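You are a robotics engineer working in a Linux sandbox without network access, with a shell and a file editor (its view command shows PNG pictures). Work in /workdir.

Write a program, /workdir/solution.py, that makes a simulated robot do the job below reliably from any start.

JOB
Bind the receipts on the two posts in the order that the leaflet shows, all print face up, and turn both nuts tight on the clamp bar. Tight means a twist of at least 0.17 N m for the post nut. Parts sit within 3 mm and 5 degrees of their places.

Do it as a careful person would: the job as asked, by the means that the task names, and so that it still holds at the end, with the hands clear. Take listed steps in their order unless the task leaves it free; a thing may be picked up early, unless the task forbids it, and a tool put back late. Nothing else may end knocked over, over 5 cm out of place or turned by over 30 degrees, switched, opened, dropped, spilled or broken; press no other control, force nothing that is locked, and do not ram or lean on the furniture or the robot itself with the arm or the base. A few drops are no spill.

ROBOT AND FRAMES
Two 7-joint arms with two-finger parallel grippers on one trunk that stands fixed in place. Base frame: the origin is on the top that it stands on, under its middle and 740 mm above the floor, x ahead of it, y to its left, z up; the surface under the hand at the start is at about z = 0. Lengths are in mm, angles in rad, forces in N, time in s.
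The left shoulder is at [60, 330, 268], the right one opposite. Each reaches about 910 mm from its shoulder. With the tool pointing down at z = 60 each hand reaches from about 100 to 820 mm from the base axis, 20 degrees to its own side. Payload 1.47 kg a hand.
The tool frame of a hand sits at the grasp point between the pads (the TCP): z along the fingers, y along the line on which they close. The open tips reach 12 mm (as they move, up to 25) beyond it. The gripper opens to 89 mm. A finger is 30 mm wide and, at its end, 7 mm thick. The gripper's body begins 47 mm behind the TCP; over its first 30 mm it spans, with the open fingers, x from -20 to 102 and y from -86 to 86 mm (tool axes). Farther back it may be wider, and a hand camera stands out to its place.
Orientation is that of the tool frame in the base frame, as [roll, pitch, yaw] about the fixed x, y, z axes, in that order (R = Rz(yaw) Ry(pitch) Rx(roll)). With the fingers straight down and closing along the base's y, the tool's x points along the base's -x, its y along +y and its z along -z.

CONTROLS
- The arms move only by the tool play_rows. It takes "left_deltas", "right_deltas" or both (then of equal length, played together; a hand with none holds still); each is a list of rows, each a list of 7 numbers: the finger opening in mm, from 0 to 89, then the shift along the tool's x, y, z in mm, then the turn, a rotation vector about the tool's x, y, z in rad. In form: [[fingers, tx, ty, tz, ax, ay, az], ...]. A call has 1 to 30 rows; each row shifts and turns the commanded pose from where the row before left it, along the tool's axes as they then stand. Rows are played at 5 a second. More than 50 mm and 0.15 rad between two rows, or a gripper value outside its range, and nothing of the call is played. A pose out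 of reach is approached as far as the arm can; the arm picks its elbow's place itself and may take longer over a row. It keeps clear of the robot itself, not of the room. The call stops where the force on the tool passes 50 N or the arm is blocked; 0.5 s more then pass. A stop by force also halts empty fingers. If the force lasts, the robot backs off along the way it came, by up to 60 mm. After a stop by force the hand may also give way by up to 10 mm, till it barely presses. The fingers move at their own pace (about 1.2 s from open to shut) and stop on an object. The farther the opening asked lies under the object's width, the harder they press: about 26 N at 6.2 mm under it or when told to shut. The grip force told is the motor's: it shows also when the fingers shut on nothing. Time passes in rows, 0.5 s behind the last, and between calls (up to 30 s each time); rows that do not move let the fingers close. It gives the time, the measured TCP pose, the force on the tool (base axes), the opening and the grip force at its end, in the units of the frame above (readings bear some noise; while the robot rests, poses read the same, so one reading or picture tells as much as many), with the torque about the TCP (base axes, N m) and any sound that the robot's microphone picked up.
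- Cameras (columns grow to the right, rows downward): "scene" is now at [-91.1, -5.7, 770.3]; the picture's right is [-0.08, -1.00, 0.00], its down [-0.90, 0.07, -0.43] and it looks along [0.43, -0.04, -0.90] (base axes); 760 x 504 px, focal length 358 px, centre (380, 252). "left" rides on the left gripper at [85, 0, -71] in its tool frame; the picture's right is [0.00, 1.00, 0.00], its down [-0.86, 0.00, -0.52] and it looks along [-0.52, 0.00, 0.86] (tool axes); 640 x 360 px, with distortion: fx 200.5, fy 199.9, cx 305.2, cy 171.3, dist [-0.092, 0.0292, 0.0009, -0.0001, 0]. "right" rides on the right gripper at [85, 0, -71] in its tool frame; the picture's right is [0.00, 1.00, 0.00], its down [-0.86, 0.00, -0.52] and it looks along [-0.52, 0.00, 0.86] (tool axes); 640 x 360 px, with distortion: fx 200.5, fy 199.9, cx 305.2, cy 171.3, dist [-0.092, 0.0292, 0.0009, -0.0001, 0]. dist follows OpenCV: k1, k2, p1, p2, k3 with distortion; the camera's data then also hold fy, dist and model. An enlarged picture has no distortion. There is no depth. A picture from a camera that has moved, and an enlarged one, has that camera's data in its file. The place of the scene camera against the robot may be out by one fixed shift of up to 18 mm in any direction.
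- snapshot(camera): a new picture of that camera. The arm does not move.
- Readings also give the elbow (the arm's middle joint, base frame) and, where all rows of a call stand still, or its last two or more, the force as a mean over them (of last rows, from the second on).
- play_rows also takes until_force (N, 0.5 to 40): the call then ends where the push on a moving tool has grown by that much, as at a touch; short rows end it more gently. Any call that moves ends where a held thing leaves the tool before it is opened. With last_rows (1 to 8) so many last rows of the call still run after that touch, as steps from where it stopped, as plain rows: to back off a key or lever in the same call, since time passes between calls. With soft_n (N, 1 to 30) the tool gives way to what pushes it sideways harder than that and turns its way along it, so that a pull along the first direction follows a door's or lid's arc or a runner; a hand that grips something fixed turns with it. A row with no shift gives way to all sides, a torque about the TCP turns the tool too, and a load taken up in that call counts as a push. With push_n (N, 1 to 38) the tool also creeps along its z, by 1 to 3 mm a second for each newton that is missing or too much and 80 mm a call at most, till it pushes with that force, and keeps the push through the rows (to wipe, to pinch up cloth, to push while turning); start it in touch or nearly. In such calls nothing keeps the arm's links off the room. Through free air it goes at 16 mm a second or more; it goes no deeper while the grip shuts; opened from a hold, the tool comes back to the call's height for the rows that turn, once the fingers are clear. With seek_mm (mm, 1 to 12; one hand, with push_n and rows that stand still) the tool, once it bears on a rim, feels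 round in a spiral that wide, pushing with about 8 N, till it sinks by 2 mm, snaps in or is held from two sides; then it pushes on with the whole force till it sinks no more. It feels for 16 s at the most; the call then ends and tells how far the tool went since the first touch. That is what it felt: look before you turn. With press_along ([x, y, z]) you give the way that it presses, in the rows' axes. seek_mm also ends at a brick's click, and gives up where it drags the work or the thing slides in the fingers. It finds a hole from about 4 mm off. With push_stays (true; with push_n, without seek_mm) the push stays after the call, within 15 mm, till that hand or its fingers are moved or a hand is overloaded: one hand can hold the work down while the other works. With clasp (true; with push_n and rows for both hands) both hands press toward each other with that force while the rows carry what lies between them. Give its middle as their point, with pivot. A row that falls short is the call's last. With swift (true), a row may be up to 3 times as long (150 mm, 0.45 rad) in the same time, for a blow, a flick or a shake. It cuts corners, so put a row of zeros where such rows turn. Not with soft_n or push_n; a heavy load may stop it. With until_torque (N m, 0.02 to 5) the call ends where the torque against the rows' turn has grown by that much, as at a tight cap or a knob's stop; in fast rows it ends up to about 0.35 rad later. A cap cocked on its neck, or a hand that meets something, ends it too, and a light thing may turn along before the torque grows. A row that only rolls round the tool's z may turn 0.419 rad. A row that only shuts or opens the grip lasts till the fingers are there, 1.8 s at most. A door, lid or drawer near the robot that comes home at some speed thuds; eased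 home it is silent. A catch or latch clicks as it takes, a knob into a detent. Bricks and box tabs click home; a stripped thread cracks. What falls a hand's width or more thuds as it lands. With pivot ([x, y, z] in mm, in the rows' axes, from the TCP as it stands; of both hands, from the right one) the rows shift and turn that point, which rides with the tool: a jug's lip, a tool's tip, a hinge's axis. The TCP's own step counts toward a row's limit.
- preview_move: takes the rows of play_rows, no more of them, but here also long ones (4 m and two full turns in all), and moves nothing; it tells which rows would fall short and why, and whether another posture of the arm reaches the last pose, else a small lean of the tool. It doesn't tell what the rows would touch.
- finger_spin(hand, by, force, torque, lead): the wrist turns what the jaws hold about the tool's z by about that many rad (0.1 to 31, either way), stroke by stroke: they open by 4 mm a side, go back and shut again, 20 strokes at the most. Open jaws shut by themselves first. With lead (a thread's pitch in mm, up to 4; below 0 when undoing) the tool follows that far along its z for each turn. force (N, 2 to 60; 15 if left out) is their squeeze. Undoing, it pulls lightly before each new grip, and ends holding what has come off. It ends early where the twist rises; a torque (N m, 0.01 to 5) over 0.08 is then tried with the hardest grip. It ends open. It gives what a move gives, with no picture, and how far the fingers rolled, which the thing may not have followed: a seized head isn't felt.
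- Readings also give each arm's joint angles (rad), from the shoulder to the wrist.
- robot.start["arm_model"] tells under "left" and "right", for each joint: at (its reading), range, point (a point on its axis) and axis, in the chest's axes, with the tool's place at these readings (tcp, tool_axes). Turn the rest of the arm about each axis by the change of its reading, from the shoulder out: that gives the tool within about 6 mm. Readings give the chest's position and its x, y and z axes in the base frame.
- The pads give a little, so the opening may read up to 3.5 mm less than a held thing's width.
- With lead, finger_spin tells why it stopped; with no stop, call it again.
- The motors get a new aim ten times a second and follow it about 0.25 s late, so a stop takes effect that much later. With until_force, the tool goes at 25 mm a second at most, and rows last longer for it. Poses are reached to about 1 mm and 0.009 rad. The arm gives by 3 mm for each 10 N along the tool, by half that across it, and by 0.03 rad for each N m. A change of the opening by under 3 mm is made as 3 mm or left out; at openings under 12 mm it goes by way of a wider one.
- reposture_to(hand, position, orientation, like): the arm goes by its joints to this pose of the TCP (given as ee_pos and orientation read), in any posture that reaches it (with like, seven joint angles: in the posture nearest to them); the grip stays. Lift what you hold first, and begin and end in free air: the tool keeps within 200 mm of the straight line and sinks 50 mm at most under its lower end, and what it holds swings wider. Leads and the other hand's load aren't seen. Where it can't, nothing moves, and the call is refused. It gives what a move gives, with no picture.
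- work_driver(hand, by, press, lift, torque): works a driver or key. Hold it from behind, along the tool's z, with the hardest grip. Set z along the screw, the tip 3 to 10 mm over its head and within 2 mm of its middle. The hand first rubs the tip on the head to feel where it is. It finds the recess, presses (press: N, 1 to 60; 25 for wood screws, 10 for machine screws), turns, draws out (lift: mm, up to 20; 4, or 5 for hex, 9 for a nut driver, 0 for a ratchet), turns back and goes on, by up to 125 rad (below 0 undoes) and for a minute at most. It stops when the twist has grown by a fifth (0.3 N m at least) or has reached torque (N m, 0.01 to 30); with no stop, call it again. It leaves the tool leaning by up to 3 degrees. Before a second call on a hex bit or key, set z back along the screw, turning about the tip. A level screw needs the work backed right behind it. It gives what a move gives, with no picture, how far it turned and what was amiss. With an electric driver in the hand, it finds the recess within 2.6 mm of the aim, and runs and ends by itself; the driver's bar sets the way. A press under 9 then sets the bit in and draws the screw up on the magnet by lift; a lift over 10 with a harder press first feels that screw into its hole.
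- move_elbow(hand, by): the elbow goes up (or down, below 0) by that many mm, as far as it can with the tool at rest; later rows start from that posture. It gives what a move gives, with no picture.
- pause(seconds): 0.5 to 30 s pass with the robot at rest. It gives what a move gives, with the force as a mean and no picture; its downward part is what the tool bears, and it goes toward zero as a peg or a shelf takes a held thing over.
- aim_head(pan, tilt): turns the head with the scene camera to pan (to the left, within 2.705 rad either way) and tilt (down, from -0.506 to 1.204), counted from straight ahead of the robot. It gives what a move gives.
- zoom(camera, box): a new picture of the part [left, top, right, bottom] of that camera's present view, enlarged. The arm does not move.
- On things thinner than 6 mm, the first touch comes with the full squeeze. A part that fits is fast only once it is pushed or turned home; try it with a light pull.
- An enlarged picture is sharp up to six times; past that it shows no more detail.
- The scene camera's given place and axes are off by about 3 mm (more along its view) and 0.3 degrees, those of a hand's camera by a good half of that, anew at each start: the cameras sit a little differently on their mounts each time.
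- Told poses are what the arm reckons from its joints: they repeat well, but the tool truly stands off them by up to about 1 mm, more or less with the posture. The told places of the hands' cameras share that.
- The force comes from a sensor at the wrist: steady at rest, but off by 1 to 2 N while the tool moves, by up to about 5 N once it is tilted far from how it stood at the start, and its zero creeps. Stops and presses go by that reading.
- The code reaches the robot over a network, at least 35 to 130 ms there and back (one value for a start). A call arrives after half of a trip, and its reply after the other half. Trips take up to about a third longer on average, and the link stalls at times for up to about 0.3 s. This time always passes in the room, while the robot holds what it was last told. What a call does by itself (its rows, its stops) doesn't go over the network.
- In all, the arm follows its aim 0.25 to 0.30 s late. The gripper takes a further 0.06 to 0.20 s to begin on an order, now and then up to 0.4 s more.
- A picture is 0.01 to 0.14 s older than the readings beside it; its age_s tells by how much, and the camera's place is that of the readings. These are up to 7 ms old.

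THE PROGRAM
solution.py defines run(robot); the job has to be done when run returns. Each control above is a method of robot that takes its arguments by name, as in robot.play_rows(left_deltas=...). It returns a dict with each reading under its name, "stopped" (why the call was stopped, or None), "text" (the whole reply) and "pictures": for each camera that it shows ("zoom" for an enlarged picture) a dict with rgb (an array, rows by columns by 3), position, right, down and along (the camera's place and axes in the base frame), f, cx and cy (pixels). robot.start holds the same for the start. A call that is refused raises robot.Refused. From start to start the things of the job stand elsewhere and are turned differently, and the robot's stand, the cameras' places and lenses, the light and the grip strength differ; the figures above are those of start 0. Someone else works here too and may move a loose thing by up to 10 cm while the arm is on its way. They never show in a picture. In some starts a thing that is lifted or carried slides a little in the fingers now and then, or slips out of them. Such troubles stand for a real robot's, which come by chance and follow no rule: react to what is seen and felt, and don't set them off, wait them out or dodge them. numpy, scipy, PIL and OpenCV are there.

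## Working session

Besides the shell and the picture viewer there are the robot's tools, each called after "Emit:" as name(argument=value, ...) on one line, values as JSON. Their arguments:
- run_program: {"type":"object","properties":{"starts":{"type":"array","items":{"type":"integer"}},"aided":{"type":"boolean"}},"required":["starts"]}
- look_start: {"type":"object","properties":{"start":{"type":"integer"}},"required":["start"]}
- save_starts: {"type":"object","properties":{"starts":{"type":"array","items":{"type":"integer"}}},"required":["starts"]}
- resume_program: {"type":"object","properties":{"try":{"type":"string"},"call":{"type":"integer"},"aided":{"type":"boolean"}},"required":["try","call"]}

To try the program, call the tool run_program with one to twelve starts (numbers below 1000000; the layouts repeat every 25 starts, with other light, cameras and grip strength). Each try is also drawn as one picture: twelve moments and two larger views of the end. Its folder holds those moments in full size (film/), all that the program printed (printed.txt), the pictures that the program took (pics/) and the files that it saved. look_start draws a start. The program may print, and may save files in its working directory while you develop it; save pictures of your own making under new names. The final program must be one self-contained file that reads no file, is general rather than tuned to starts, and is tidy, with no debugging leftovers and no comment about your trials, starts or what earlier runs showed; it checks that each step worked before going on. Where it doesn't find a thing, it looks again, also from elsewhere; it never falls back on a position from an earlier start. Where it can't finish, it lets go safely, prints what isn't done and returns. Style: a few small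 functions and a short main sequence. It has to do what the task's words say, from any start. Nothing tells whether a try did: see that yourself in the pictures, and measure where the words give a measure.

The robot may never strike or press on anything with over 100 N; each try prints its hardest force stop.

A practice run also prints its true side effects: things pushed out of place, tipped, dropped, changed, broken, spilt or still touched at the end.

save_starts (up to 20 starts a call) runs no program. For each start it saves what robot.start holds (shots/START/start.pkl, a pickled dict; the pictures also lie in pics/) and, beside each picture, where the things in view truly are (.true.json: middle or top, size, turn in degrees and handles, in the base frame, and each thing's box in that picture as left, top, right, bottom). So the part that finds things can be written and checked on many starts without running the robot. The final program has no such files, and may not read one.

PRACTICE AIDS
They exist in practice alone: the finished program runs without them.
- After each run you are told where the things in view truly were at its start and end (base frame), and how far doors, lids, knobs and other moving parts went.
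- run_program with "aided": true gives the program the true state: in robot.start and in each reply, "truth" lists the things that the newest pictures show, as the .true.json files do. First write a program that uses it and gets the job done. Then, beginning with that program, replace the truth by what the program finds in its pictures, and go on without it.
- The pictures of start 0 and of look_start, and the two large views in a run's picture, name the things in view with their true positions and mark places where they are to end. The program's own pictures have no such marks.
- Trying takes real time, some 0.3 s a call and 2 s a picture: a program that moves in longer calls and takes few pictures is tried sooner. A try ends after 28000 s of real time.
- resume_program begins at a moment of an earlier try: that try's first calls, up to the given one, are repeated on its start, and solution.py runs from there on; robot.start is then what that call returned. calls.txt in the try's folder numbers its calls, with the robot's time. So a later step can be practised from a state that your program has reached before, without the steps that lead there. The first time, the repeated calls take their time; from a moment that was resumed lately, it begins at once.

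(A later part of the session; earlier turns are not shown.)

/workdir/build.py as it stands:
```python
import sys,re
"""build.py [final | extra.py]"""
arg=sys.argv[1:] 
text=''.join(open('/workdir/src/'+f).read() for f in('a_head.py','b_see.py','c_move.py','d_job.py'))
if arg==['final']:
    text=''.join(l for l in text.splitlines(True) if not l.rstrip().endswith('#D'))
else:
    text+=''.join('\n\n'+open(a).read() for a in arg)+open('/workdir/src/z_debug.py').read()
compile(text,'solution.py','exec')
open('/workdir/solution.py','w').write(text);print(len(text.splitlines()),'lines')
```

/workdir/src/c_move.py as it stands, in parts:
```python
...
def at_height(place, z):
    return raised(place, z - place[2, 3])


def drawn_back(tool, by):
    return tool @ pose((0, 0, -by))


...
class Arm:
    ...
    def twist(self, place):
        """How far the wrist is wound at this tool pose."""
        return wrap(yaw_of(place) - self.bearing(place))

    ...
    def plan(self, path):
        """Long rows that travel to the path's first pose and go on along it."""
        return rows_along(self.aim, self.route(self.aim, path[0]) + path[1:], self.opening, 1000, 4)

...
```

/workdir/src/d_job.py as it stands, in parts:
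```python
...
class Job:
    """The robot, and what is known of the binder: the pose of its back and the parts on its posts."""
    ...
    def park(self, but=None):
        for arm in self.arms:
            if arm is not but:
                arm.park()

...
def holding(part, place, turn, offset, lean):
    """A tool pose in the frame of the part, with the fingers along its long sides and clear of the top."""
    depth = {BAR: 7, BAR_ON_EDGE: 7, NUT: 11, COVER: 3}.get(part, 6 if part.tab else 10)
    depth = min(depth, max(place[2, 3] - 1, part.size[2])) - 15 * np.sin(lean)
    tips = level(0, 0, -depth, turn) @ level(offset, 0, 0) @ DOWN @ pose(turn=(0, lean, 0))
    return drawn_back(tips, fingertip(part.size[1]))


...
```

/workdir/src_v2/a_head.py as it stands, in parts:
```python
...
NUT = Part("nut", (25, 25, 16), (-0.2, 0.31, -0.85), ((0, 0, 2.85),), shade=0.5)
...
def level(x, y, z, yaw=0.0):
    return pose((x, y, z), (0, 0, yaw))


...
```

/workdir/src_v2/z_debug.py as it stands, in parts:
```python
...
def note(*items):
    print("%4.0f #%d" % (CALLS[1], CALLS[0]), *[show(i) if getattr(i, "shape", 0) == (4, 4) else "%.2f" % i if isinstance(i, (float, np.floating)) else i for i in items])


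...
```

Emit:
resume_program(try="026_start24", call=806)

```text
start 24: the program ran to its end; ended at 1181 s after 146 calls; force stops 0; side effects: none; picture: runs/033_start24/film.png
truly, at the start (base frame, mm): binder back middle [334.0, -267.0, 44.0], turned 0.0 degrees; receipt wad middle [382.0, -25.0, 6.0], turned -93.0 degrees; tab divider middle [267.0, -475.0, 13.0], turned -93.0 degrees; receipt wad middle [227.0, -72.0, 6.0], turned -104.0 degrees; tab divider middle [437.0, -484.0, 13.0], turned -93.0 degrees; receipt wad middle [483.0, -85.0, 6.0], turned -95.0 degrees; tab divider middle [182.0, -471.0, 13.0], turned -93.0 degrees; receipt wad middle [96.0, -169.0, 6.0], turned 147.0 degrees; tab divider middle [352.0, -480.0, 13.0], turned -93.0 degrees; binder cover middle [376.0, -453.0, 15.0], turned -139.0 degrees; clamp bar middle [395.0, -372.0, 9.0], turned -176.0 degrees; post nut middle [317.0, -160.0, 8.0], turned 167.0 degrees; post nut middle [378.0, -150.0, 8.0], turned 33.0 degrees; divider rest middle [310.0, -470.0, 6.0], turned -93.0 degrees; rubber band carton middle [532.0, 90.0, 13.0], turned -93.0 degrees; index tab carton middle [598.0, 50.0, 20.0], turned -86.0 degrees
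truly, at the end (base frame, mm): binder back middle [330.0, -267.0, 44.0], turned -7.0 degrees; receipt wad middle [324.0, -266.0, 15.0], turned -7.0 degrees; tab divider middle [331.0, -267.0, 21.0], turned -7.0 degrees; receipt wad middle [324.0, -267.0, 28.0], turned -6.0 degrees; tab divider middle [331.0, -267.0, 35.0], turned -7.0 degrees; receipt wad middle [323.0, -266.0, 42.0], turned -7.0 degrees; tab divider middle [330.0, -267.0, 48.0], turned -7.0 degrees; receipt wad middle [324.0, -266.0, 55.0], turned -6.0 degrees; binder cover middle [323.0, -267.0, 64.0], turned -7.0 degrees; clamp bar middle [326.0, -251.0, 70.0], turned 174.0 degrees; post nut middle [286.0, -247.0, 82.0], turned -65.0 degrees; post nut middle [365.0, -256.0, 82.0], turned 104.0 degrees; platen roller middle [239.0, 590.0, 19.0], turned -90.0 degrees; roller rest middle [240.0, 590.0, 11.0], turned -90.0 degrees; divider rest middle [310.0, -470.0, 6.0], turned -93.0 degrees; printer body middle [330.0, 420.0, 34.0], turned -90.0 degrees

1082 #83   turn [365.7 -254.1 105.6 y-66.1 t0.5] w 24.80 twist 0.07 wrist 1.22 turned 3.93
1083 #84   turn [365.9 -254.2 105.6 y-77.6 t0.4] w 23.60 twist -0.03 wrist 1.40 turned 4.12
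1084 #85   turn [365.8 -254.8 105.7 y-88.6 t0.4] w 23.20 twist 0.09 wrist 1.58 turned 4.32
1086 #86   turn [365.7 -255.0 105.6 y-99.7 t0.4] w 23.20 twist 0.11 wrist 1.76 turned 4.52
1087 #87   turn [365.5 -255.2 105.6 y-111.2 t0.6] w 23.20 twist 0.12 wrist 1.95 turned 4.71
1094 #92   turn [365.1 -254.8 105.7 y-32.0 t0.1] w 23.20 twist 0.10 wrist 0.66 turned 4.91
1095 #93   turn [365.2 -254.7 105.7 y-43.5 t0.2] w 23.20 twist 0.04 wrist 0.85 turned 5.11
1096 #94   turn [365.1 -254.8 105.7 y-54.6 t0.3] w 23.20 twist 0.15 wrist 1.02 turned 5.30
1097 #95   turn [365.2 -254.8 105.6 y-65.9 t0.3] w 23.20 twist 0.16 wrist 1.21 turned 5.50
1098 #96   turn [365.1 -254.9 105.5 y-77.2 t0.2] w 23.20 twist 0.15 wrist 1.39 turned 5.69
1100 #97   turn [365.2 -254.8 105.5 y-88.4 t0.0] w 23.20 twist 0.19 wrist 1.58 turned 5.89
1101 #98   turn [365.2 -254.8 105.4 y-99.2 t0.1] w 23.20 twist 0.13 wrist 1.75 turned 6.09
1102 #99   turn [365.4 -254.7 105.3 y-110.9 t0.2] w 23.60 twist 0.19 wrist 1.94 turned 6.28
1109 #104   turn [365.1 -254.8 106.6 y-31.9 t0.2] w 23.90 twist 0.16 wrist 0.67 turned 6.48
1110 #105   turn [365.3 -255.1 106.4 y-43.3 t0.3] w 24.80 twist 0.13 wrist 0.86 turned 6.68
1112 #106   turn [364.8 -254.5 106.3 y-54.9 t0.1] w 24.80 twist 0.09 wrist 1.04 turned 6.87
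1113 #107   turn [365.1 -254.6 106.1 y-66.0 t0.5] w 23.90 twist 0.05 wrist 1.23 turned 7.07
1114 #108   turn [365.2 -254.6 105.8 y-77.3 t0.4] w 23.20 twist 0.19 wrist 1.40 turned 7.26
1115 #109   turn [365.4 -254.5 105.8 y-88.2 t0.5] w 23.20 twist 0.18 wrist 1.57 turned 7.46
1116 #110   turn [365.4 -254.6 105.7 y-99.7 t0.4] w 23.60 twist 0.14 wrist 1.75 turned 7.66
1118 #111   turn [365.5 -253.9 105.4 y-110.8 t0.3] w 24.50 twist 0.22 wrist 1.93 turned 7.85
1128 #119 examine cover ['0.45 [323.0 -267.9 66.3 y-6.7 t0.8]', '0.45 [323.0 -267.9 66.3 y-6.7 t0.8]'] 6
1128 #120 posts [0.96] [329.0 -268.9 9.1 y-6.7 t0.0] 7
1139 #123 stance right [366.0 -324.0 66.0 y-2.6 t40.1] [285.1 -248.1 105.3 y11.5 t0.0]
1152 #128 examine nut ['0.90 [285.0 -247.2 91.1 y-7.5 t0.0]', '0.90 [285.0 -247.2 91.1 y-7.5 t0.0]'] 8
1159 #132 take nut [285.0 -247.2 105.3 y11.5 t0.0] short -1.16 [ 0.26 -0.05  0.56] width 24.50
1166 #137   turn [285.3 -247.2 105.2 y45.8 t0.1] w 23.20 twist 0.27 wrist -2.31 turned 0.20
end: robot time 1181, calls 146, cpu 3
```

```bash
cd /workdir && head -40 runs/033_start24/printed.txt | cut -c1-200
```

```text
 969 #8 resync [0.2 -0.8 1.7 y0.3 t0.3]
 969 #9 examine cover ['0.68 [325.5 -260.9 77.8 y179.1 t0.0]', '0.50 [325.6 -261.9 76.4 y178.9 t1.6]'] 0
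 969 #10 posts [1.] [332.3 -267.3 8.8 y-0.9 t0.0] 1
 975 #14 stance right [374.6 -318.4 65.7 y3.1 t40.1] [286.6 -251.0 105.0 y-148.9 t0.0]
 988 #19 examine nut ['0.89 [285.6 -251.3 92.9 y-1.0 t0.0]', '0.88 [285.6 -251.3 92.9 y-1.0 t0.0]'] 2
 995 #23 take nut [285.6 -251.3 105.0 y-148.9 t0.0] short -2.28 [-0.83  0.18  0.78] width 24.80
1002 #28   turn [286.6 -249.9 103.6 y-115.1 t0.3] w 24.50 twist 0.07 wrist 0.65 turned 0.20
1003 #29   turn [285.9 -250.7 103.8 y-126.5 t0.1] w 23.20 twist 0.03 wrist 0.83 turned 0.39
1004 #30   turn [284.8 -250.4 103.7 y-137.0 t0.2] w 23.90 twist 0.30 wrist 1.00 turned 0.59
1017 #38 examine cover ['0.97 [324.5 -267.2 66.1 y-3.9 t1.1]', '0.97 [324.5 -267.2 66.1 y-3.9 t1.1]'] 3
1017 #39 posts [1.] [330.9 -266.6 8.9 y-3.6 t0.0] 4
1021 #42 stance left [271.8 -208.6 65.9 y-150.9 t40.1] [365.8 -253.3 105.1 y-66.1 t0.0]
1035 #47 examine nut ['0.84 [366.3 -254.5 92.1 y-3.7 t0.0]', '0.84 [366.3 -254.5 92.1 y-3.7 t0.0]'] 5
1042 #51 take nut [365.9 -253.8 105.1 y-66.1 t0.0] short -1.02 [ 0.27  0.26 -0.48] width 24.80
1048 #56   turn [365.8 -254.1 105.6 y-32.3 t0.1] w 24.80 twist -0.03 wrist 0.67 turned 0.20
1050 #57   turn [365.8 -254.1 105.6 y-43.6 t0.1] w 24.80 twist -0.03 wrist 0.86 turned 0.39
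1051 #58   turn [365.8 -254.1 105.6 y-54.8 t0.1] w 24.80 twist -0.03 wrist 1.04 turned 0.59
1052 #59   turn [365.8 -254.0 105.6 y-66.0 t0.1] w 24.80 twist -0.03 wrist 1.22 turned 0.79
1053 #60   turn [365.8 -254.0 105.5 y-77.4 t0.2] w 24.80 twist -0.04 wrist 1.41 turned 0.98
1054 #61   turn [365.8 -254.2 105.5 y-88.6 t0.2] w 24.80 twist 0.02 wrist 1.58 turned 1.18
1056 #62   turn [366.0 -254.0 105.5 y-99.8 t0.3] w 24.80 twist -0.01 wrist 1.75 turned 1.37
1057 #63   turn [366.1 -254.1 105.4 y-111.2 t0.2] w 24.80 twist -0.01 wrist 1.93 turned 1.57
1063 #68   turn [365.9 -253.7 106.0 y-32.2 t0.4] w 24.80 twist -0.01 wrist 0.68 turned 1.77
1064 #69   turn [366.0 -253.7 106.0 y-43.6 t0.2] w 24.80 twist 0.01 wrist 0.85 turned 1.96
1066 #70   turn [366.0 -253.7 105.9 y-54.8 t0.2] w 24.80 twist 0.03 wrist 1.04 turned 2.16
1067 #71   turn [366.1 -253.7 105.9 y-66.1 t0.3] w 24.80 twist 0.05 wrist 1.22 turned 2.36
1068 #72   turn [366.2 -253.7 105.9 y-77.3 t0.3] w 24.80 twist 0.06 wrist 1.40 turned 2.55
1069 #73   turn [366.2 -253.7 105.9 y-88.6 t0.2] w 24.80 twist -0.01 wrist 1.58 turned 2.75
1070 #74   turn [366.3 -253.7 105.8 y-99.6 t0.3] w 24.80 twist 0.00 wrist 1.76 turned 2.95
1072 #75   turn [366.3 -253.7 105.8 y-110.9 t0.3] w 24.80 twist 0.05 wrist 1.94 turned 3.14
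1078 #80   turn [365.9 -254.5 105.8 y-32.3 t0.5] w 24.80 twist 0.07 wrist 0.69 turned 3.34
1079 #81   turn [365.6 -254.4 105.7 y-43.6 t0.4] w 24.80 twist 0.07 wrist 0.86 turned 3.53
1080 #82   turn [365.7 -254.2 105.7 y-54.9 t0.4] w 24.80 twist 0.07 wrist 1.05 turned 3.73
1082 #83   turn [365.7 -254.1 105.6 y-66.1 t0.5] w 24.80 twist 0.07 wrist 1.22 turned 3.93
1083 #84   turn [365.9 -254.2 105.6 y-77.6 t0.4] w 23.60 twist -0.03 wrist 1.40 turned 4.12
1084 #85   turn [365.8 -254.8 105.7 y-88.6 t0.4] w 23.20 twist 0.09 wrist 1.58 turned 4.32
1086 #86   turn [365.7 -255.0 105.6 y-99.7 t0.4] w 23.20 twist 0.11 wrist 1.76 turned 4.52
1087 #87   turn [365.5 -255.2 105.6 y-111.2 t0.6] w 23.20 twist 0.12 wrist 1.95 turned 4.71
1094 #92   turn [365.1 -254.8 105.7 y-32.0 t0.1] w 23.20 twist 0.10 wrist 0.66 turned 4.91
1095 #93   turn [365.2 -254.7 105.7 y-43.5 t0.2] w 23.20 twist 0.04 wrist 0.85 turned 5.11
```

View /workdir/runs/033_start24/film.png

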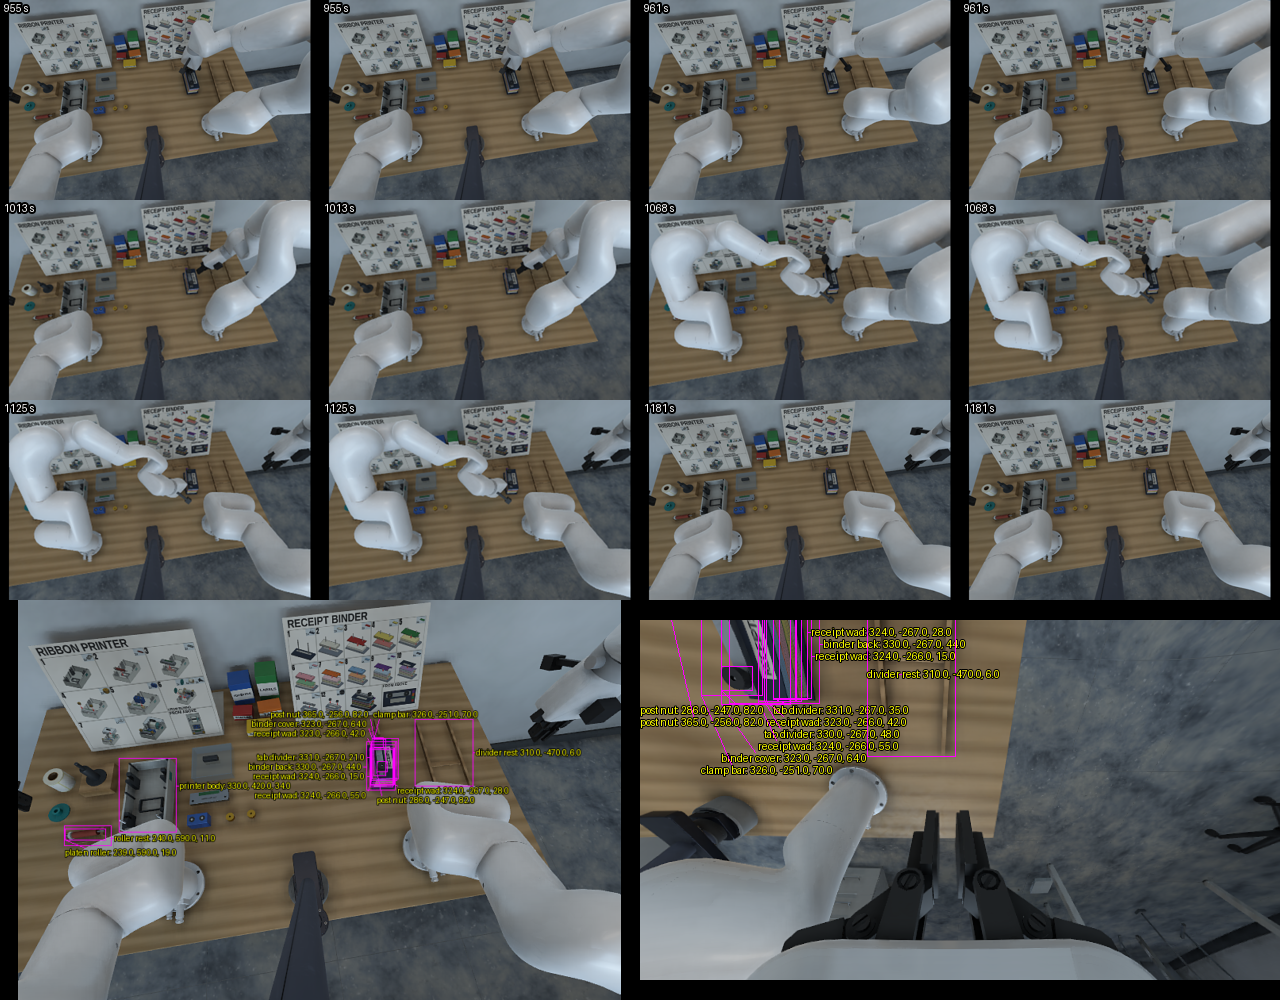

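```bash
cd /workdir && python dev/s.py '026_*' | cut -c1-330 | head -90; ls runs/026_start4
```

```text
026_start0 |cov |whi L59 P1 |red [!#129 reach] |yel(MISS#129 s34.5 w65) <lean0.25l> |yel |gre L29 P-0 |pin |ora L33 P33 S-3 |blu |pur L2 P2 |cov L4 P1 |cla L4 P1 
   Setback: no hand reaches the nut  (after #467)
   Setback: no hand reaches the nut  (after #528)
   Setback: no hand reaches the nut  (after #589)
   Setback: no hand reaches the nut  (after #650)
   Setback: no hand reaches the nut  (after #711)
   Setback: no hand reaches the nut  (after #772)
   Not done: no hand reaches the nut. Still to do: nut, nut, the last tightening.
   end: robot time 613, calls 807, cpu 49
026_start1 |cov |whi |red L62 P61 S42 P-0 |yel |gre |pin L34 P33 S0 <lean0.25l> |ora |blu L38 P18 S-1 |pur L20 P21 S-2 |cov L5 P5 S-1 |cla L22 P21 S1 |nut T41.3/0.26 |nut T39.2/0.27 
   end: robot time 845, calls 659, cpu 40
   Traceback (most recent call last):
     File "solution.py", line 1137, in run
       plain_run(Spy(robot))
       ~~~~~~~~~^^^^^^^^^^^^
     File "solution.py", line 1074, in run
       even_out(job)
       ~~~~~~~~^^^^^
     File "solution.py", line 1041, in even_out
       if insist(job, tighten_again, seat) < 1.2:
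          ~~~~~~^^^^^^^^^^^^^^^^^^^^^^^^^^
     File "solution.py", line 1055, in insist
       return step(job, *arguments)
     File "solution.py", line 1032, in tighten_again
       arm, _ = regrip(job, NUT, job.binder @ seat)
                ~~~~~~^^^^^^^^^^^^^^^^^^^^^^^^^^^^^
     File "solution.py", line 954, in regrip
       found = grasp_at(job, part, place, lambda arm, hold: [[hover(place @ hold)]] * (part != NUT or tilt_of(hold) < 0.1))
     File "solution.py", line 736, in grasp_at
       arm, grasp = choose(job, part, place, onward)
                    ~~~~~~^^^^^^^^^^^^^^^^^^^^^^^^^^
     File "solution.py", line 699, in choose
       above, paths = hover(place @ hold), onward(arm, hold)
                                           ~~~~~~^^^^^^^^^^^
     File "solution.py", line 954, in <lambda>
       found = grasp_at(job, part, place, lambda arm, hold: [[hover(place @ hold)]] * (part != NUT or tilt_of(hold) < 0.1))
                                                            ~~~~~~~~~~~~~~~~~~~~~~~~^~~~~~~~~~~~~~~~~~~~~~~~~~~~~~~~~~~~~~
   TypeError: can't multiply sequence by non-int of type 'numpy.bool'
026_start2 [!#5 reach] |cov |whi |red L60 P60 S-4 |yel(MISS#124 s-0.1 w48) [!#133 reach] |yel(MISS#133 s44.2 w65) [!#139 reach] <lean0.45l> |yel |gre |pin <lean0.25r> |ora |blu L21 P15 S-0 |pur L2 P2 S-2 |cov L22 P22 S14 P14 S-4 |cla L4 P3 S0 |nut L6 P6 S-3 T39.4/0.23 
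   Setback: the nut does not lie in its seat  (after #613)
   end: robot time 808, calls 624, cpu 40
   Traceback (most recent call last):
     File "solution.py", line 1137, in run
       plain_run(Spy(robot))
       ~~~~~~~~~^^^^^^^^^^^^
     File "solution.py", line 1073, in run
       insist(job, bind, NUT, job.seat(NUT, post))
       ~~~~~~^^^^^^^^^^^^^^^^^^^^^^^^^^^^^^^^^^^^^
     File "solution.py", line 1055, in insist
       return step(job, *arguments)
     File "solution.py", line 972, in bind
       arm, hold = regrip(job, part, place)
                   ~~~~~~^^^^^^^^^^^^^^^^^^
     File "solution.py", line 954, in regrip
       found = grasp_at(job, part, place, lambda arm, hold: [[hover(place @ hold)]] * (part != NUT or tilt_of(hold) < 0.1))
     File "solution.py", line 736, in grasp_at
       arm, grasp = choose(job, part, place, onward)
                    ~~~~~~^^^^^^^^^^^^^^^^^^^^^^^^^^
     File "solution.py", line 699, in choose
       above, paths = hover(place @ hold), onward(arm, hold)
                                           ~~~~~~^^^^^^^^^^^
     File "solution.py", line 954, in <lambda>
       found = grasp_at(job, part, place, lambda arm, hold: [[hover(place @ hold)]] * (part != NUT or tilt_of(hold) < 0.1))
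                                                            ~~~~~~~~~~~~~~~~~~~~~~~~^~~~~~~~~~~~~~~~~~~~~~~~~~~~~~~~~~~~~~
   TypeError: can't multiply sequence by non-int of type 'numpy.bool'
026_start3 |cov <lean0.65l> |whi L60 P50 S39 P39 S0 [!#145 reach] |red 
   Setback: no hand reaches the red divider  (after #230)
   |red(MISS#406 s-0.1 w48) |red(MISS#416 s0.5 w48) |red(MISS#428 s-0.1 w48) |red(MISS#440 s-0.3 w45) |red(MISS#450 s-0.3 w48) 
   Setback: the red divider could not be gripped  (after #450)
   |red(MISS#558 s0.1 w48) |red(MISS#570 s0.2 w48) |red(MISS#580 s0.2 w48) |red(MISS#592 s-0.2 w48) |red(MISS#602 s-0.2 w48) 
   Setback: the red divider could not be gripped  (after #602)
   |red(MISS#710 s-0.2 w48) <lean0.25l> |red 
   Setback: no hand reaches the red divider  (after #742)
   <lean0.25r> |red 
   Setback: no hand reaches the red divider  (after #916)
   <lean0.25l> |red 
   Setback: no hand reaches the red divider  (after #1113)
   Not done: no hand reaches the red divider. Still to do: red divider, yellow wad, green divider, pink wad, orange divider, blue wad, purple divider, co
   end: robot time 591, calls 1179, cpu 36
026_start4 |cov |whi |red L42 P41 S-2 |yel L47 P46 S-2 |gre L29 P29 S-3 |pin 
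   Setback: the pink wad is not in the hand as it should be  (after #212)
   |pin <lean0.25r> |ora L15 P14 S-4 |blu L38 P18 S-1 |pur |cov 
calls.txt
film
film.png
log.pkl
pics
printed.txt
solution.py
```

```bash
cd /workdir && grep -n "" runs/026_start4/printed.txt | sed -n '/#195 /,/#245 /p' | cut -c1-200 | head -30; echo ...; grep -n "take cover" runs/026_start4/printed.txt; awk 'f&&c++<42; /take cover/&&n++==1{f=1;print}' runs/026_start4/printed.txt | cut -c1-220
```

```text
...
13:  31 #21 take cover [403.4 184.7 28.4 y-144.8 t6.3] short -0.40 [ 0.23 -0.03 -0.17] width 56.60
179: 509 #398 take cover [356.7 310.1 20.9 y-0.3 t0.0] short 0.43 [ 0.44 -0.22 -0.65] width 56.60
 509 #398 take cover [356.7 310.1 20.9 y-0.3 t0.0] short 0.43 [ 0.44 -0.22 -0.65] width 56.60
 515 #404 in hand [0.9  0.75 0.98] [0.1 0.2 0.1 y-0.3 t0.3] 98
 515 #405 examine purple divider ['0.99 [306.1 -51.9 63.0 y-95.1 t0.0]', '0.99 [306.1 -51.9 63.1 y-95.1 t0.1]'] 99
 515 #406 posts [0.86 0.81] [305.9 -58.3 9.1 y-95.3 t0.0] 100
 518 #407   ! left [306.5 -51.5 123.1 y85.0 t0.2] w 47.90 F [0.3, 0.1, -0.3] stopped in row 5 (left hand): the held thing left the tool; the commanded pose is now the  []
 518 #408 in hand [0.1  0.25 0.26] [-3.8 -1.1 3.6 y-1.6 t5.0] 101
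Setback: the cover is not in the hand as it should be
 525 #413 survey purple divider 102
 525 #414 survey purple divider 103
 529 #416 survey purple divider 104
 532 #418 survey purple divider 105
 541 #422 survey purple divider 106
 544 #424 survey purple divider 107
 547 #427 survey cover 108
 547 #428 examine cover ['0.90 [298.2 -42.2 64.2 y-111.9 t0.1]', '0.90 [297.8 -42.2 64.9 y-111.9 t0.7]'] 109
 552 #431 examine cover ['0.91 [296.3 -45.8 66.2 y-112.0 t0.0]', '0.91 [296.2 -45.8 66.4 y-111.8 t0.3]'] 110
 552 #432 examine cover ['0.90 [295.8 -45.4 66.2 y-112.0 t0.0]', '0.90 [295.8 -45.4 66.2 y-112.0 t0.0]'] 111
 552 #433 posts [0.1  0.35] [294.2 -50.6 9.0 y-112.8 t0.0] 112
 558 #436 survey cover 113
 558 #437 examine cover ['0.33 [311.7 -75.5 13.6 y68.1 t0.0]', '0.32 [319.7 -39.5 28.3 y-113.8 t6.5]'] 114
 558 #438 examine cover ['0.36 [319.8 -39.5 28.2 y-113.7 t6.5]', '0.32 [312.0 -75.5 13.1 y68.1 t0.0]'] 115
 558 #439 examine cover ['0.28 [316.8 -46.7 27.7 y-110.8 t0.0]', '0.24 [317.1 -47.0 27.4 y-112.5 t6.1]'] 116
 558 #440 examine cover ['0.41 [320.0 -39.4 27.9 y-113.7 t6.6]', '0.31 [312.1 -75.5 13.0 y68.0 t0.0]'] 117
 558 #441 survey cover 118
 558 #442 examine cover ['0.35 [319.7 -39.5 28.3 y-113.7 t6.5]', '0.32 [311.9 -75.5 13.2 y68.1 t0.0]'] 119
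 558 #443 examine cover ['0.32 [319.9 -39.5 28.0 y-113.7 t6.5]', '0.32 [312.0 -75.6 13.0 y68.1 t0.0]'] 120
 558 #444 examine cover ['0.32 [317.1 -47.1 27.4 y-112.6 t6.1]', '0.20 [317.4 -46.9 26.4 y-110.9 t0.0]'] 121
 558 #445 examine cover ['0.39 [320.0 -39.5 27.8 y-113.6 t6.5]', '0.31 [312.3 -75.6 12.5 y68.1 t0.0]'] 122
 567 #447 survey cover 123
 570 #449 survey cover 124
 570 #450 examine cover ['0.15 [266.4 -22.1 19.6 y-111.9 t0.0]', '0.15 [276.8 -88.8 14.3 y161.5 t4.4]'] 125
 570 #451 examine cover ['0.22 [272.4 -26.4 24.6 y-112.1 t10.2]', '0.21 [268.9 -24.1 23.7 y-111.9 t0.0]'] 126
 570 #452 examine cover ['0.14 [278.6 -90.3 19.1 y-21.2 t1.7]', '0.11 [260.4 -41.4 21.7 y-111.9 t0.0]'] 127
 570 #453 examine cover ['0.26 [268.3 -23.6 22.6 y-111.9 t0.0]', '0.19 [272.8 -26.4 25.1 y-111.9 t10.0]'] 128
 579 #457 survey cover 129
 579 #458 examine cover ['0.22 [264.2 -74.6 26.1 y68.0 t6.6]', '0.19 [257.3 -79.9 19.1 y-112.2 t0.0]'] 130
 579 #459 examine cover ['0.34 [259.2 -77.2 21.2 y-111.6 t1.1]', '0.19 [263.6 -75.2 25.3 y68.2 t7.2]'] 131
 579 #460 examine cover ['0.32 [280.7 -30.6 22.9 y66.0 t8.7]', '0.32 [280.7 -30.6 22.8 y66.0 t8.6]'] 132
 579 #461 examine cover ['0.44 [278.1 -65.6 46.1 y-113.3 t9.2]', '0.25 [283.8 -89.5 14.7 y81.2 t4.7]'] 133
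 584 #463 survey cover 134
Setback: the cover is not to be seen
 589 #467 survey purple divider 135
 589 #468 survey purple divider 136
```

```bash
cd /workdir && python dev/s.py '026_start2[14]' | cut -c1-400 | grep -v "^   *File\|^  *\^\|^    " | head -30; grep -n -B8 -A3 "slipped out\|not in the hand" runs/026_start24/printed.txt runs/026_start21/printed.txt | cut -c1-230 | head -60
```

```text
026_start21 |cov(MISS#34 s-0.6 w51) |cov |whi L60 P60 S5 P5 S5 <lean0.25r> |red <lean0.65l> |yel |gre [!#318 reach] L56 [!#319 reach] P56 [!#320 reach] S56 [!#321 reach] P56 [!#322 reach] S56 [!#333 reach] L56 [!#334 reach] P56 [!#335 reach] S54 [!#336 reach] P54 [!#337 reach] S56 
   Setback: the right hand cannot get there with what it holds  (after #337)
   <lean0.25r> |gre |pin L33 P33 S0 |ora [!#503 reach] L45 [!#504 reach] P45 [!#505 reach] S44 [!#506 reach] P44 [!#507 reach] S44 [!#518 reach] L45 [!#519 reach] P45 [!#520 reach] S43 [!#521 reach] P43 [!#522 reach] S43 [!#533 reach] L45 [!#534 reach] P45 [!#535 reach] S43 [!#536 reach] P43 [!#537 reach] S43 [!#548 reach] L45 [!#549 reach] P45 [!#550 reach] S42 [!#551 reach] P42 [!#552 reach] S42
   Setback: the orange divider does not go onto the posts  (after #582)
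   |ora [!#640 reach] L39 [!#641 reach] P39 [!#642 reach] S39 [!#643 reach] P39 [!#644 reach] S39 [!#655 reach] L41 [!#656 reach] P41 [!#657 reach] S40 [!#658 reach] P40 [!#659 reach] S40 [!#670 reach] L43 [!#671 reach] P43 [!#672 reach] S41 [!#673 reach] P41 [!#674 reach] S40 [!#685 reach] L44 [!#686 reach] P44 [!#687 reach] S39 [!#688 reach] P42 [!#689 STOP] S58 [!#701 reach] L39 [!#702 reach] P
   Setback: the orange divider does not go onto the posts  (after #722)
   |ora [!#779 reach] L41 [!#780 reach] P41 [!#781 reach] S40 [!#782 reach] P40 [!#783 reach] S40 [!#794 reach] L43 [!#795 reach] P43 [!#796 reach] S40 [!#797 reach] P40 [!#798 reach] S40 [!#809 reach] L43 [!#810 reach] P43 [!#811 reach] S42 [!#812 reach] P42 [!#813 reach] S42 [!#824 reach] L42 [!#825 reach] P42 [!#826 reach] S40 [!#827 reach] P40 [!#828 reach] S40 [!#840 reach] L41 [!#841 reach] 
   Setback: the orange divider does not go onto the posts  (after #861)
   |ora [!#918 reach] L39 [!#919 reach] P39 [!#920 reach] S38 [!#921 reach] P38 [!#922 reach] S38 [!#933 reach] L43 [!#934 reach] P43 [!#935 reach] S41 [!#936 reach] P41 [!#937 reach] S41 [!#949 reach] L38 [!#950 reach] P38 [!#951 reach] S37 [!#952 reach] P37 [!#953 reach] S37 [!#965 reach] L42 [!#966 reach] P42 [!#967 reach] S39 [!#968 reach] P39 [!#969 reach] S39 [!#981 reach] L41 [!#982 reach] 
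   Setback: the orange divider does not go onto the posts  (after #1002)
   |ora [!#1059 reach] L40 [!#1060 reach] P40 [!#1061 reach] S39 [!#1062 reach] P39 [!#1063 reach] S39 [!#1075 reach] L42 [!#1076 reach] P42 [!#1077 reach] S40 [!#1078 reach] P40 [!#1079 reach] S40 [!#1091 reach] L40 [!#1092 reach] P40 [!#1093 reach] S39 [!#1094 reach] P39 [!#1095 reach] S39 [!#1107 reach] L40 [!#1108 reach] P40 [!#1109 reach] S38 [!#1110 reach] P38 [!#1111 reach] S37 [!#1123 reac
   Setback: the orange divider does not go onto the posts  (after #1144)
   |ora [!#1201 reach] L40 [!#1202 reach] P40 [!#1203 reach] S39 [!#1204 reach] P39 [!#1205 reach] S39 [!#1216 reach] L43 [!#1217 reach] P43 [!#1218 reach] S41 [!#1219 reach] P41 [!#1220 reach] S41 [!#1231 reach] L41 [!#1232 reach] P41 [!#1233 reach] S39 [!#1234 reach] P39 [!#1235 reach] S39 [!#1246 reach] L42 [!#1247 reach] P42 [!#1248 reach] S40 [!#1249 reach] P40 [!#1250 reach] S40 [!#1262 reac
   Setback: the orange divider does not go onto the posts  (after #1283)
   Not done: the orange divider does not go onto the posts. Still to do: orange divider, blue wad, purple divider, cover, clamp bar, nut, nut, the last t
   end: robot time 1993, calls 1291, cpu 92
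026_start24 |cov |whi |red |yel L45 P-0 |gre |pin L31 P-0 
   Setback: the orange divider is not to be seen  (after #243)
   Setback: the orange divider is not to be seen  (after #265)
   |ora <lean0.25r> |blu 
   Setback: the blue wad slipped out  (after #343)
   [!#366 reach] |blu(MISS#366 s83.4 w65) <lean0.25r> |blu |pur L14 |cov L3 P0 |cla(MISS#544 s-0.3 w9) |cla |nut L7 P0 T36.7/0.31 |nut T43.4/0.23 
   end: robot time 1068, calls 891, cpu 56
   Traceback (most recent call last):
   TypeError: can't multiply sequence by non-int of type 'numpy.bool'
runs/026_start24/printed.txt-130- 367 #315 posts [1. 1.] [333.5 -266.4 9.8 y0.3 t0.0] 87
runs/026_start24/printed.txt-131- 367 #315 on posts orange divider [-0.6 0.3 -0.7 y0.0 t1.1]
runs/026_start24/printed.txt-132- 372 #318 survey blue wad 88
runs/026_start24/printed.txt-133- 372 #319 examine blue wad ['1.00 [93.8 -166.7 8.5 y147.2 t0.0]', '1.00 [93.8 -166.7 8.5 y147.2 t0.1]'] 89
runs/026_start24/printed.txt-134- 372 #336 choose right [3.14 0.   0.25]
runs/026_start24/printed.txt-135- 378 #338 examine blue wad ['1.00 [95.2 -169.1 12.1 y147.1 t0.0]', '1.00 [95.2 -169.1 12.1 y147.1 t0.5]'] 90
runs/026_start24/printed.txt-136- 389 #342 take blue wad [90.6 -166.1 27.2 y-32.9 t14.3] short -0.69 [ 0.01  0.1  -0.77] width 54.90
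runs/026_start24/printed.txt-137- 390 #343   ! right [85.9 -162.5 51.1 y-32.8 t14.3] w 47.70 F [0.0, 1.6, 0.5] stopped in row 4 (right hand): the held thing left the tool; the commanded pose is now the []
runs/026_start24/printed.txt:138:Setback: the blue wad slipped out
runs/026_start24/printed.txt-139- 399 #348 survey orange divider 91
runs/026_start24/printed.txt-140- 399 #349 examine orange divider ['0.96 [327.1 -264.0 45.5 y0.3 t0.1]', '0.96 [326.9 -263.9 45.8 y0.2 t0.4]'] 92
runs/026_start24/printed.txt-141- 403 #352 examine blue wad ['0.63 [327.3 -261.1 49.8 y0.1 t0.0]', '0.62 [327.4 -262.8 53.8 y-1.3 t3.7]'] 93
```

```bash
cd /workdir && cat > dev/x8.py <<'E'
def run(robot):
    job = Job(robot)
    job.park()
    import collections
    job.binder = level(305, -68, 9, 1.59)
    seen = collections.Counter()
    def prev(arm, path):
        try:
            text = robot.preview_move(**{arm.name + "_deltas": arm.plan(path)})["text"]
        except robot.Refused as r:
            text = "REFUSED " + str(r)
        return text
    out = open("prev.txt", "w")
    for place in (level(155, -330, 16), level(40, -223, 16)):
        for arm in job.arms:
            row = []
            for lean in (0, 0.25, 0.45, 0.65, 0.9, 1.15):
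                s = ""
                for k in range(16):
                    tool = place @ holding(NUT, place, k * np.pi / 8, 0, lean)
                    above = drawn_back(tool, 60)
                    text = prev(arm, [at_height(above, 200), above, tool])
                    out.write("%s %s lean %.2f k %d twist %.2f: %s\n" % (place[:2, 3], arm.name, lean, k, arm.twist(tool), text.replace("\n", " ")))
                    s += "Y" if "every row is in reach" in text else "p" if "nother posture" in text else "."
                row.append(s)
            note("nut", place[:2, 3], arm.name, row)
    out.close()
E
python build.py dev/x8.py
```

```text
1236 lines
```

Emit:
run_program(starts=[12])

```text
start 12: the program ran to its end; ended at 35 s after 390 calls; force stops 0; side effects: none; picture: runs/034_start12/film.png
truly, at the start (base frame, mm): binder back middle [317.0, -342.0, 44.0], turned -85.0 degrees; receipt wad middle [390.0, -122.0, 6.0], turned -92.0 degrees; tab divider middle [169.0, -552.0, 13.0], turned -111.0 degrees; receipt wad middle [111.0, -149.0, 6.0], turned 86.0 degrees; tab divider middle [328.0, -613.0, 13.0], turned -111.0 degrees; receipt wad middle [473.0, -134.0, 6.0], turned 88.0 degrees; tab divider middle [90.0, -521.0, 13.0], turned -111.0 degrees; receipt wad middle [231.0, -105.0, 6.0], turned -61.0 degrees; tab divider middle [248.0, -582.0, 13.0], turned -111.0 degrees; binder cover middle [161.0, -476.0, 15.0], turned -26.0 degrees; clamp bar middle [401.0, -309.0, 5.0], turned -88.0 degrees; post nut middle [155.0, -330.0, 8.0], turned 178.0 degrees; post nut middle [225.0, -309.0, 8.0], turned 95.0 degrees; divider rest middle [212.0, -561.0, 6.0], turned -111.0 degrees; rubber band carton middle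 [532.0, -10.0, 13.0], turned -93.0 degrees; thumb nut middle [230.0, 35.0, 8.0], turned -90.0 degrees
truly, at the end (base frame, mm): binder back middle [317.0, -342.0, 44.0], turned -85.0 degrees; receipt wad middle [390.0, -122.0, 6.0], turned -92.0 degrees; tab divider middle [169.0, -552.0, 13.0], turned -111.0 degrees; receipt wad middle [111.0, -149.0, 6.0], turned 86.0 degrees; tab divider middle [328.0, -613.0, 13.0], turned -111.0 degrees; receipt wad middle [473.0, -134.0, 6.0], turned 88.0 degrees; tab divider middle [90.0, -521.0, 13.0], turned -111.0 degrees; receipt wad middle [231.0, -105.0, 6.0], turned -61.0 degrees; tab divider middle [248.0, -582.0, 13.0], turned -111.0 degrees; binder cover middle [161.0, -476.0, 15.0], turned -26.0 degrees; clamp bar middle [401.0, -309.0, 5.0], turned -88.0 degrees; post nut middle [155.0, -330.0, 8.0], turned 178.0 degrees; post nut middle [225.0, -309.0, 8.0], turned 95.0 degrees; platen roller middle [239.0, 490.0, 19.0], turned -90.0 degrees; divider rest middle [212.0, -561.0, 6.0], turned -111.0 degrees; roller rest middle [240.0, 490.0, 11.0], turned -90.0 degrees
  15 #102 nut [ 155. -330.] right ['................', '................', '................', '........Y.......', '.......YYY......', '.......YYY......']
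  15 #198 nut [ 155. -330.] left ['................', '................', '................', '........p.......', '.........Y......', '.........Y......']
  15 #294 nut [  40. -223.] right ['................', '................', '..............p.', '..........YYYpp.', '..........YYp.p.', '..........YY..p.']
  15 #390 nut [  40. -223.] left ['................', '................', '..............p.', '..........ppppp.', '..........YY..p.', '..........YY..p.']
end: robot time 15, calls 390, cpu 1
```

```bash
cd /workdir && grep "155" runs/034_start12/prev.txt | grep -E "right lean 0.(45|65) k (7|8|9) |left lean 0.(00|45|65) k (7|8|9) " | cut -c1-520; echo; grep " 40\." runs/034_start12/prev.txt | grep -E "lean 0.(45|65) k (10|11|14) " | cut -c1-520
```

```text
[ 155. -330.] right lean 0.45 k 7 twist 2.79: right hand would fall short: row 6 (row 6: the arm would meet the robot's body; short by 59.0 mm and 0.0 rad; no clear posture reaches the last pose from here; it does with the tool turned by [-0.436, 0.175, 0.227] rad about the base axes)
[ 155. -330.] right lean 0.45 k 8 twist -3.14: right hand would fall short: row 6 (row 6: the arm would meet the robot's body; short by 50.0 mm and 0.0 rad; no clear posture reaches the last pose from here; it does with the tool turned by [0.0, 0.262, 0.0] rad about the base axes)
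[ 155. -330.] right lean 0.45 k 9 twist -2.79: right hand would fall short: row 6 (row 6: the arm would meet the robot's body; short by 55.0 mm and 0.0 rad; no clear posture reaches the last pose from here; it does with the tool turned by [0.175, 0.471, -0.157] rad about the base axes)
[ 155. -330.] right lean 0.65 k 7 twist 2.80: right hand would fall short: row 6 (row 6: the arm would meet the robot's body; short by 5.0 mm and 0.0 rad; no clear posture reaches the last pose from here; it does with the tool turned by [-0.192, 0.087, 0.157] rad about the base axes)
[ 155. -330.] right lean 0.65 k 8 twist -3.14: every row is in reach
[ 155. -330.] right lean 0.65 k 9 twist -2.80: right hand would fall short: row 6 (row 6: the arm would meet the robot's body; short by 8.0 mm and 0.0 rad; no clear posture reaches the last pose from here; it does with the tool turned by [-0.105, 0.244, 0.0] rad about the base axes)
[ 155. -330.] left lean 0.00 k 7 twist -2.11: left hand would fall short: row 4, 5, 6 (row 4: the arm would meet the other arm; short by 202.0 mm and 0.838 rad; no clear posture reaches the last pose from here)
[ 155. -330.] left lean 0.00 k 8 twist -1.71: left hand would fall short: row 4, 5, 6 (row 4: the arm would meet the other arm; short by 210.0 mm and 0.785 rad; no clear posture reaches the last pose from here)
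[ 155. -330.] left lean 0.00 k 9 twist -1.32: left hand would fall short: row 4, 5, 6 (row 4: the arm would meet the other arm; short by 208.0 mm and 0.681 rad; no clear posture reaches the last pose from here)
[ 155. -330.] left lean 0.45 k 7 twist -2.12: left hand would fall short: row 4, 5, 6 (row 4: the arm is stretched; short by 41.0 mm and 0.175 rad; no clear posture reaches the last pose from here; it does with the tool turned by [-0.436, 0.175, 0.227] rad about the base axes)
[ 155. -330.] left lean 0.45 k 8 twist -1.73: left hand would fall short: row 6 (row 6: the arm would meet the other arm; short by 51.0 mm and 0.0 rad; no clear posture reaches the last pose from here; it does with the tool turned by [-0.332, 0.367, 0.157] rad about the base axes)
[ 155. -330.] left lean 0.45 k 9 twist -1.34: left hand would fall short: row 6 (row 6: the arm would meet the other arm; short by 56.0 mm and 0.0 rad; no clear posture reaches the last pose from here)
[ 155. -330.] left lean 0.65 k 7 twist -2.13: left hand would fall short: row 4, 5, 6 (row 4: the arm is stretched; short by 62.0 mm and 0.262 rad; no clear posture reaches the last pose from here; it does with the tool turned by [-0.384, 0.157, 0.314] rad about the base axes)
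[ 155. -330.] left lean 0.65 k 8 twist -1.74: left hand would fall short: row 4, 5 (row 4: the arm is stretched; short by 12.0 mm and 0.052 rad; another posture of the arm reaches the last pose)
[ 155. -330.] left lean 0.65 k 9 twist -1.34: left hand would fall short: row 6 (row 6: the arm would meet the robot's body; short by 4.0 mm and 0.0 rad; no clear posture reaches the last pose from here; it does with the tool turned by [-0.105, 0.244, 0.0] rad about the base axes)

[  40. -223.] right lean 0.45 k 10 twist 2.25: right hand would fall short: row 6 (row 6: the arm would meet the robot's body; short by 6.0 mm and 0.0 rad; no clear posture reaches the last pose from here; it does with the tool turned by [-0.332, -0.332, 0.227] rad about the base axes)
[  40. -223.] right lean 0.45 k 11 twist 2.61: right hand would fall short: row 6 (row 6: the arm would meet the robot's body; short by 18.0 mm and 0.0 rad; no clear posture reaches the last pose from here; it does with the tool turned by [-0.227, -0.087, 0.087] rad about the base axes)
[  40. -223.] right lean 0.45 k 14 twist -2.59: right hand would fall short: row 3, 4, 5, 6 (row 3: the arm would meet the robot's body; short by 241.0 mm and 0.175 rad; another posture of the arm reaches the last pose)
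[  40. -223.] right lean 0.65 k 10 twist 2.28: every row is in reach
[  40. -223.] right lean 0.65 k 11 twist 2.63: every row is in reach
[  40. -223.] right lean 0.65 k 14 twist -2.61: right hand would fall short: row 3, 4, 5, 6 (row 3: the arm would meet the robot's body; short by 280.0 mm and 0.192 rad; another posture of the arm reaches the last pose)
[  40. -223.] left lean 0.45 k 10 twist -0.76: left hand would fall short: row 4, 5, 6 (row 4: the arm would meet the other arm; short by 79.0 mm and 0.262 rad; no clear posture reaches the last pose from here; it does with the tool turned by [-0.244, 0.017, 0.087] rad about the base axes)
[  40. -223.] left lean 0.45 k 11 twist -0.36: left hand would fall short: row 4, 5, 6 (row 4: the arm would meet the other arm; short by 71.0 mm and 0.192 rad; no clear posture reaches the last pose from here; it does with the tool turned by [-0.087, -0.209, 0.122] rad about the base axes)
[  40. -223.] left lean 0.45 k 14 twist 0.84: left hand would fall short: row 4, 5, 6 (row 4: the arm would meet the other arm; short by 66.0 mm and 0.07 rad; another posture of the arm reaches the last pose)
[  40. -223.] left lean 0.65 k 10 twist -0.77: left hand would fall short: row 4, 5, 6 (row 4: the arm would meet the other arm; short by 42.0 mm and 0.14 rad; another posture of the arm reaches the last pose)
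[  40. -223.] left lean 0.65 k 11 twist -0.37: left hand would fall short: row 4, 5, 6 (row 4: the arm would meet the other arm; short by 34.0 mm and 0.105 rad; another posture of the arm reaches the last pose)
[  40. -223.] left lean 0.65 k 14 twist 0.84: left hand would fall short: row 4, 5, 6 (row 4: the arm would meet the robot's body; short by 176.0 mm and 0.244 rad; another posture of the arm reaches the last pose)
```

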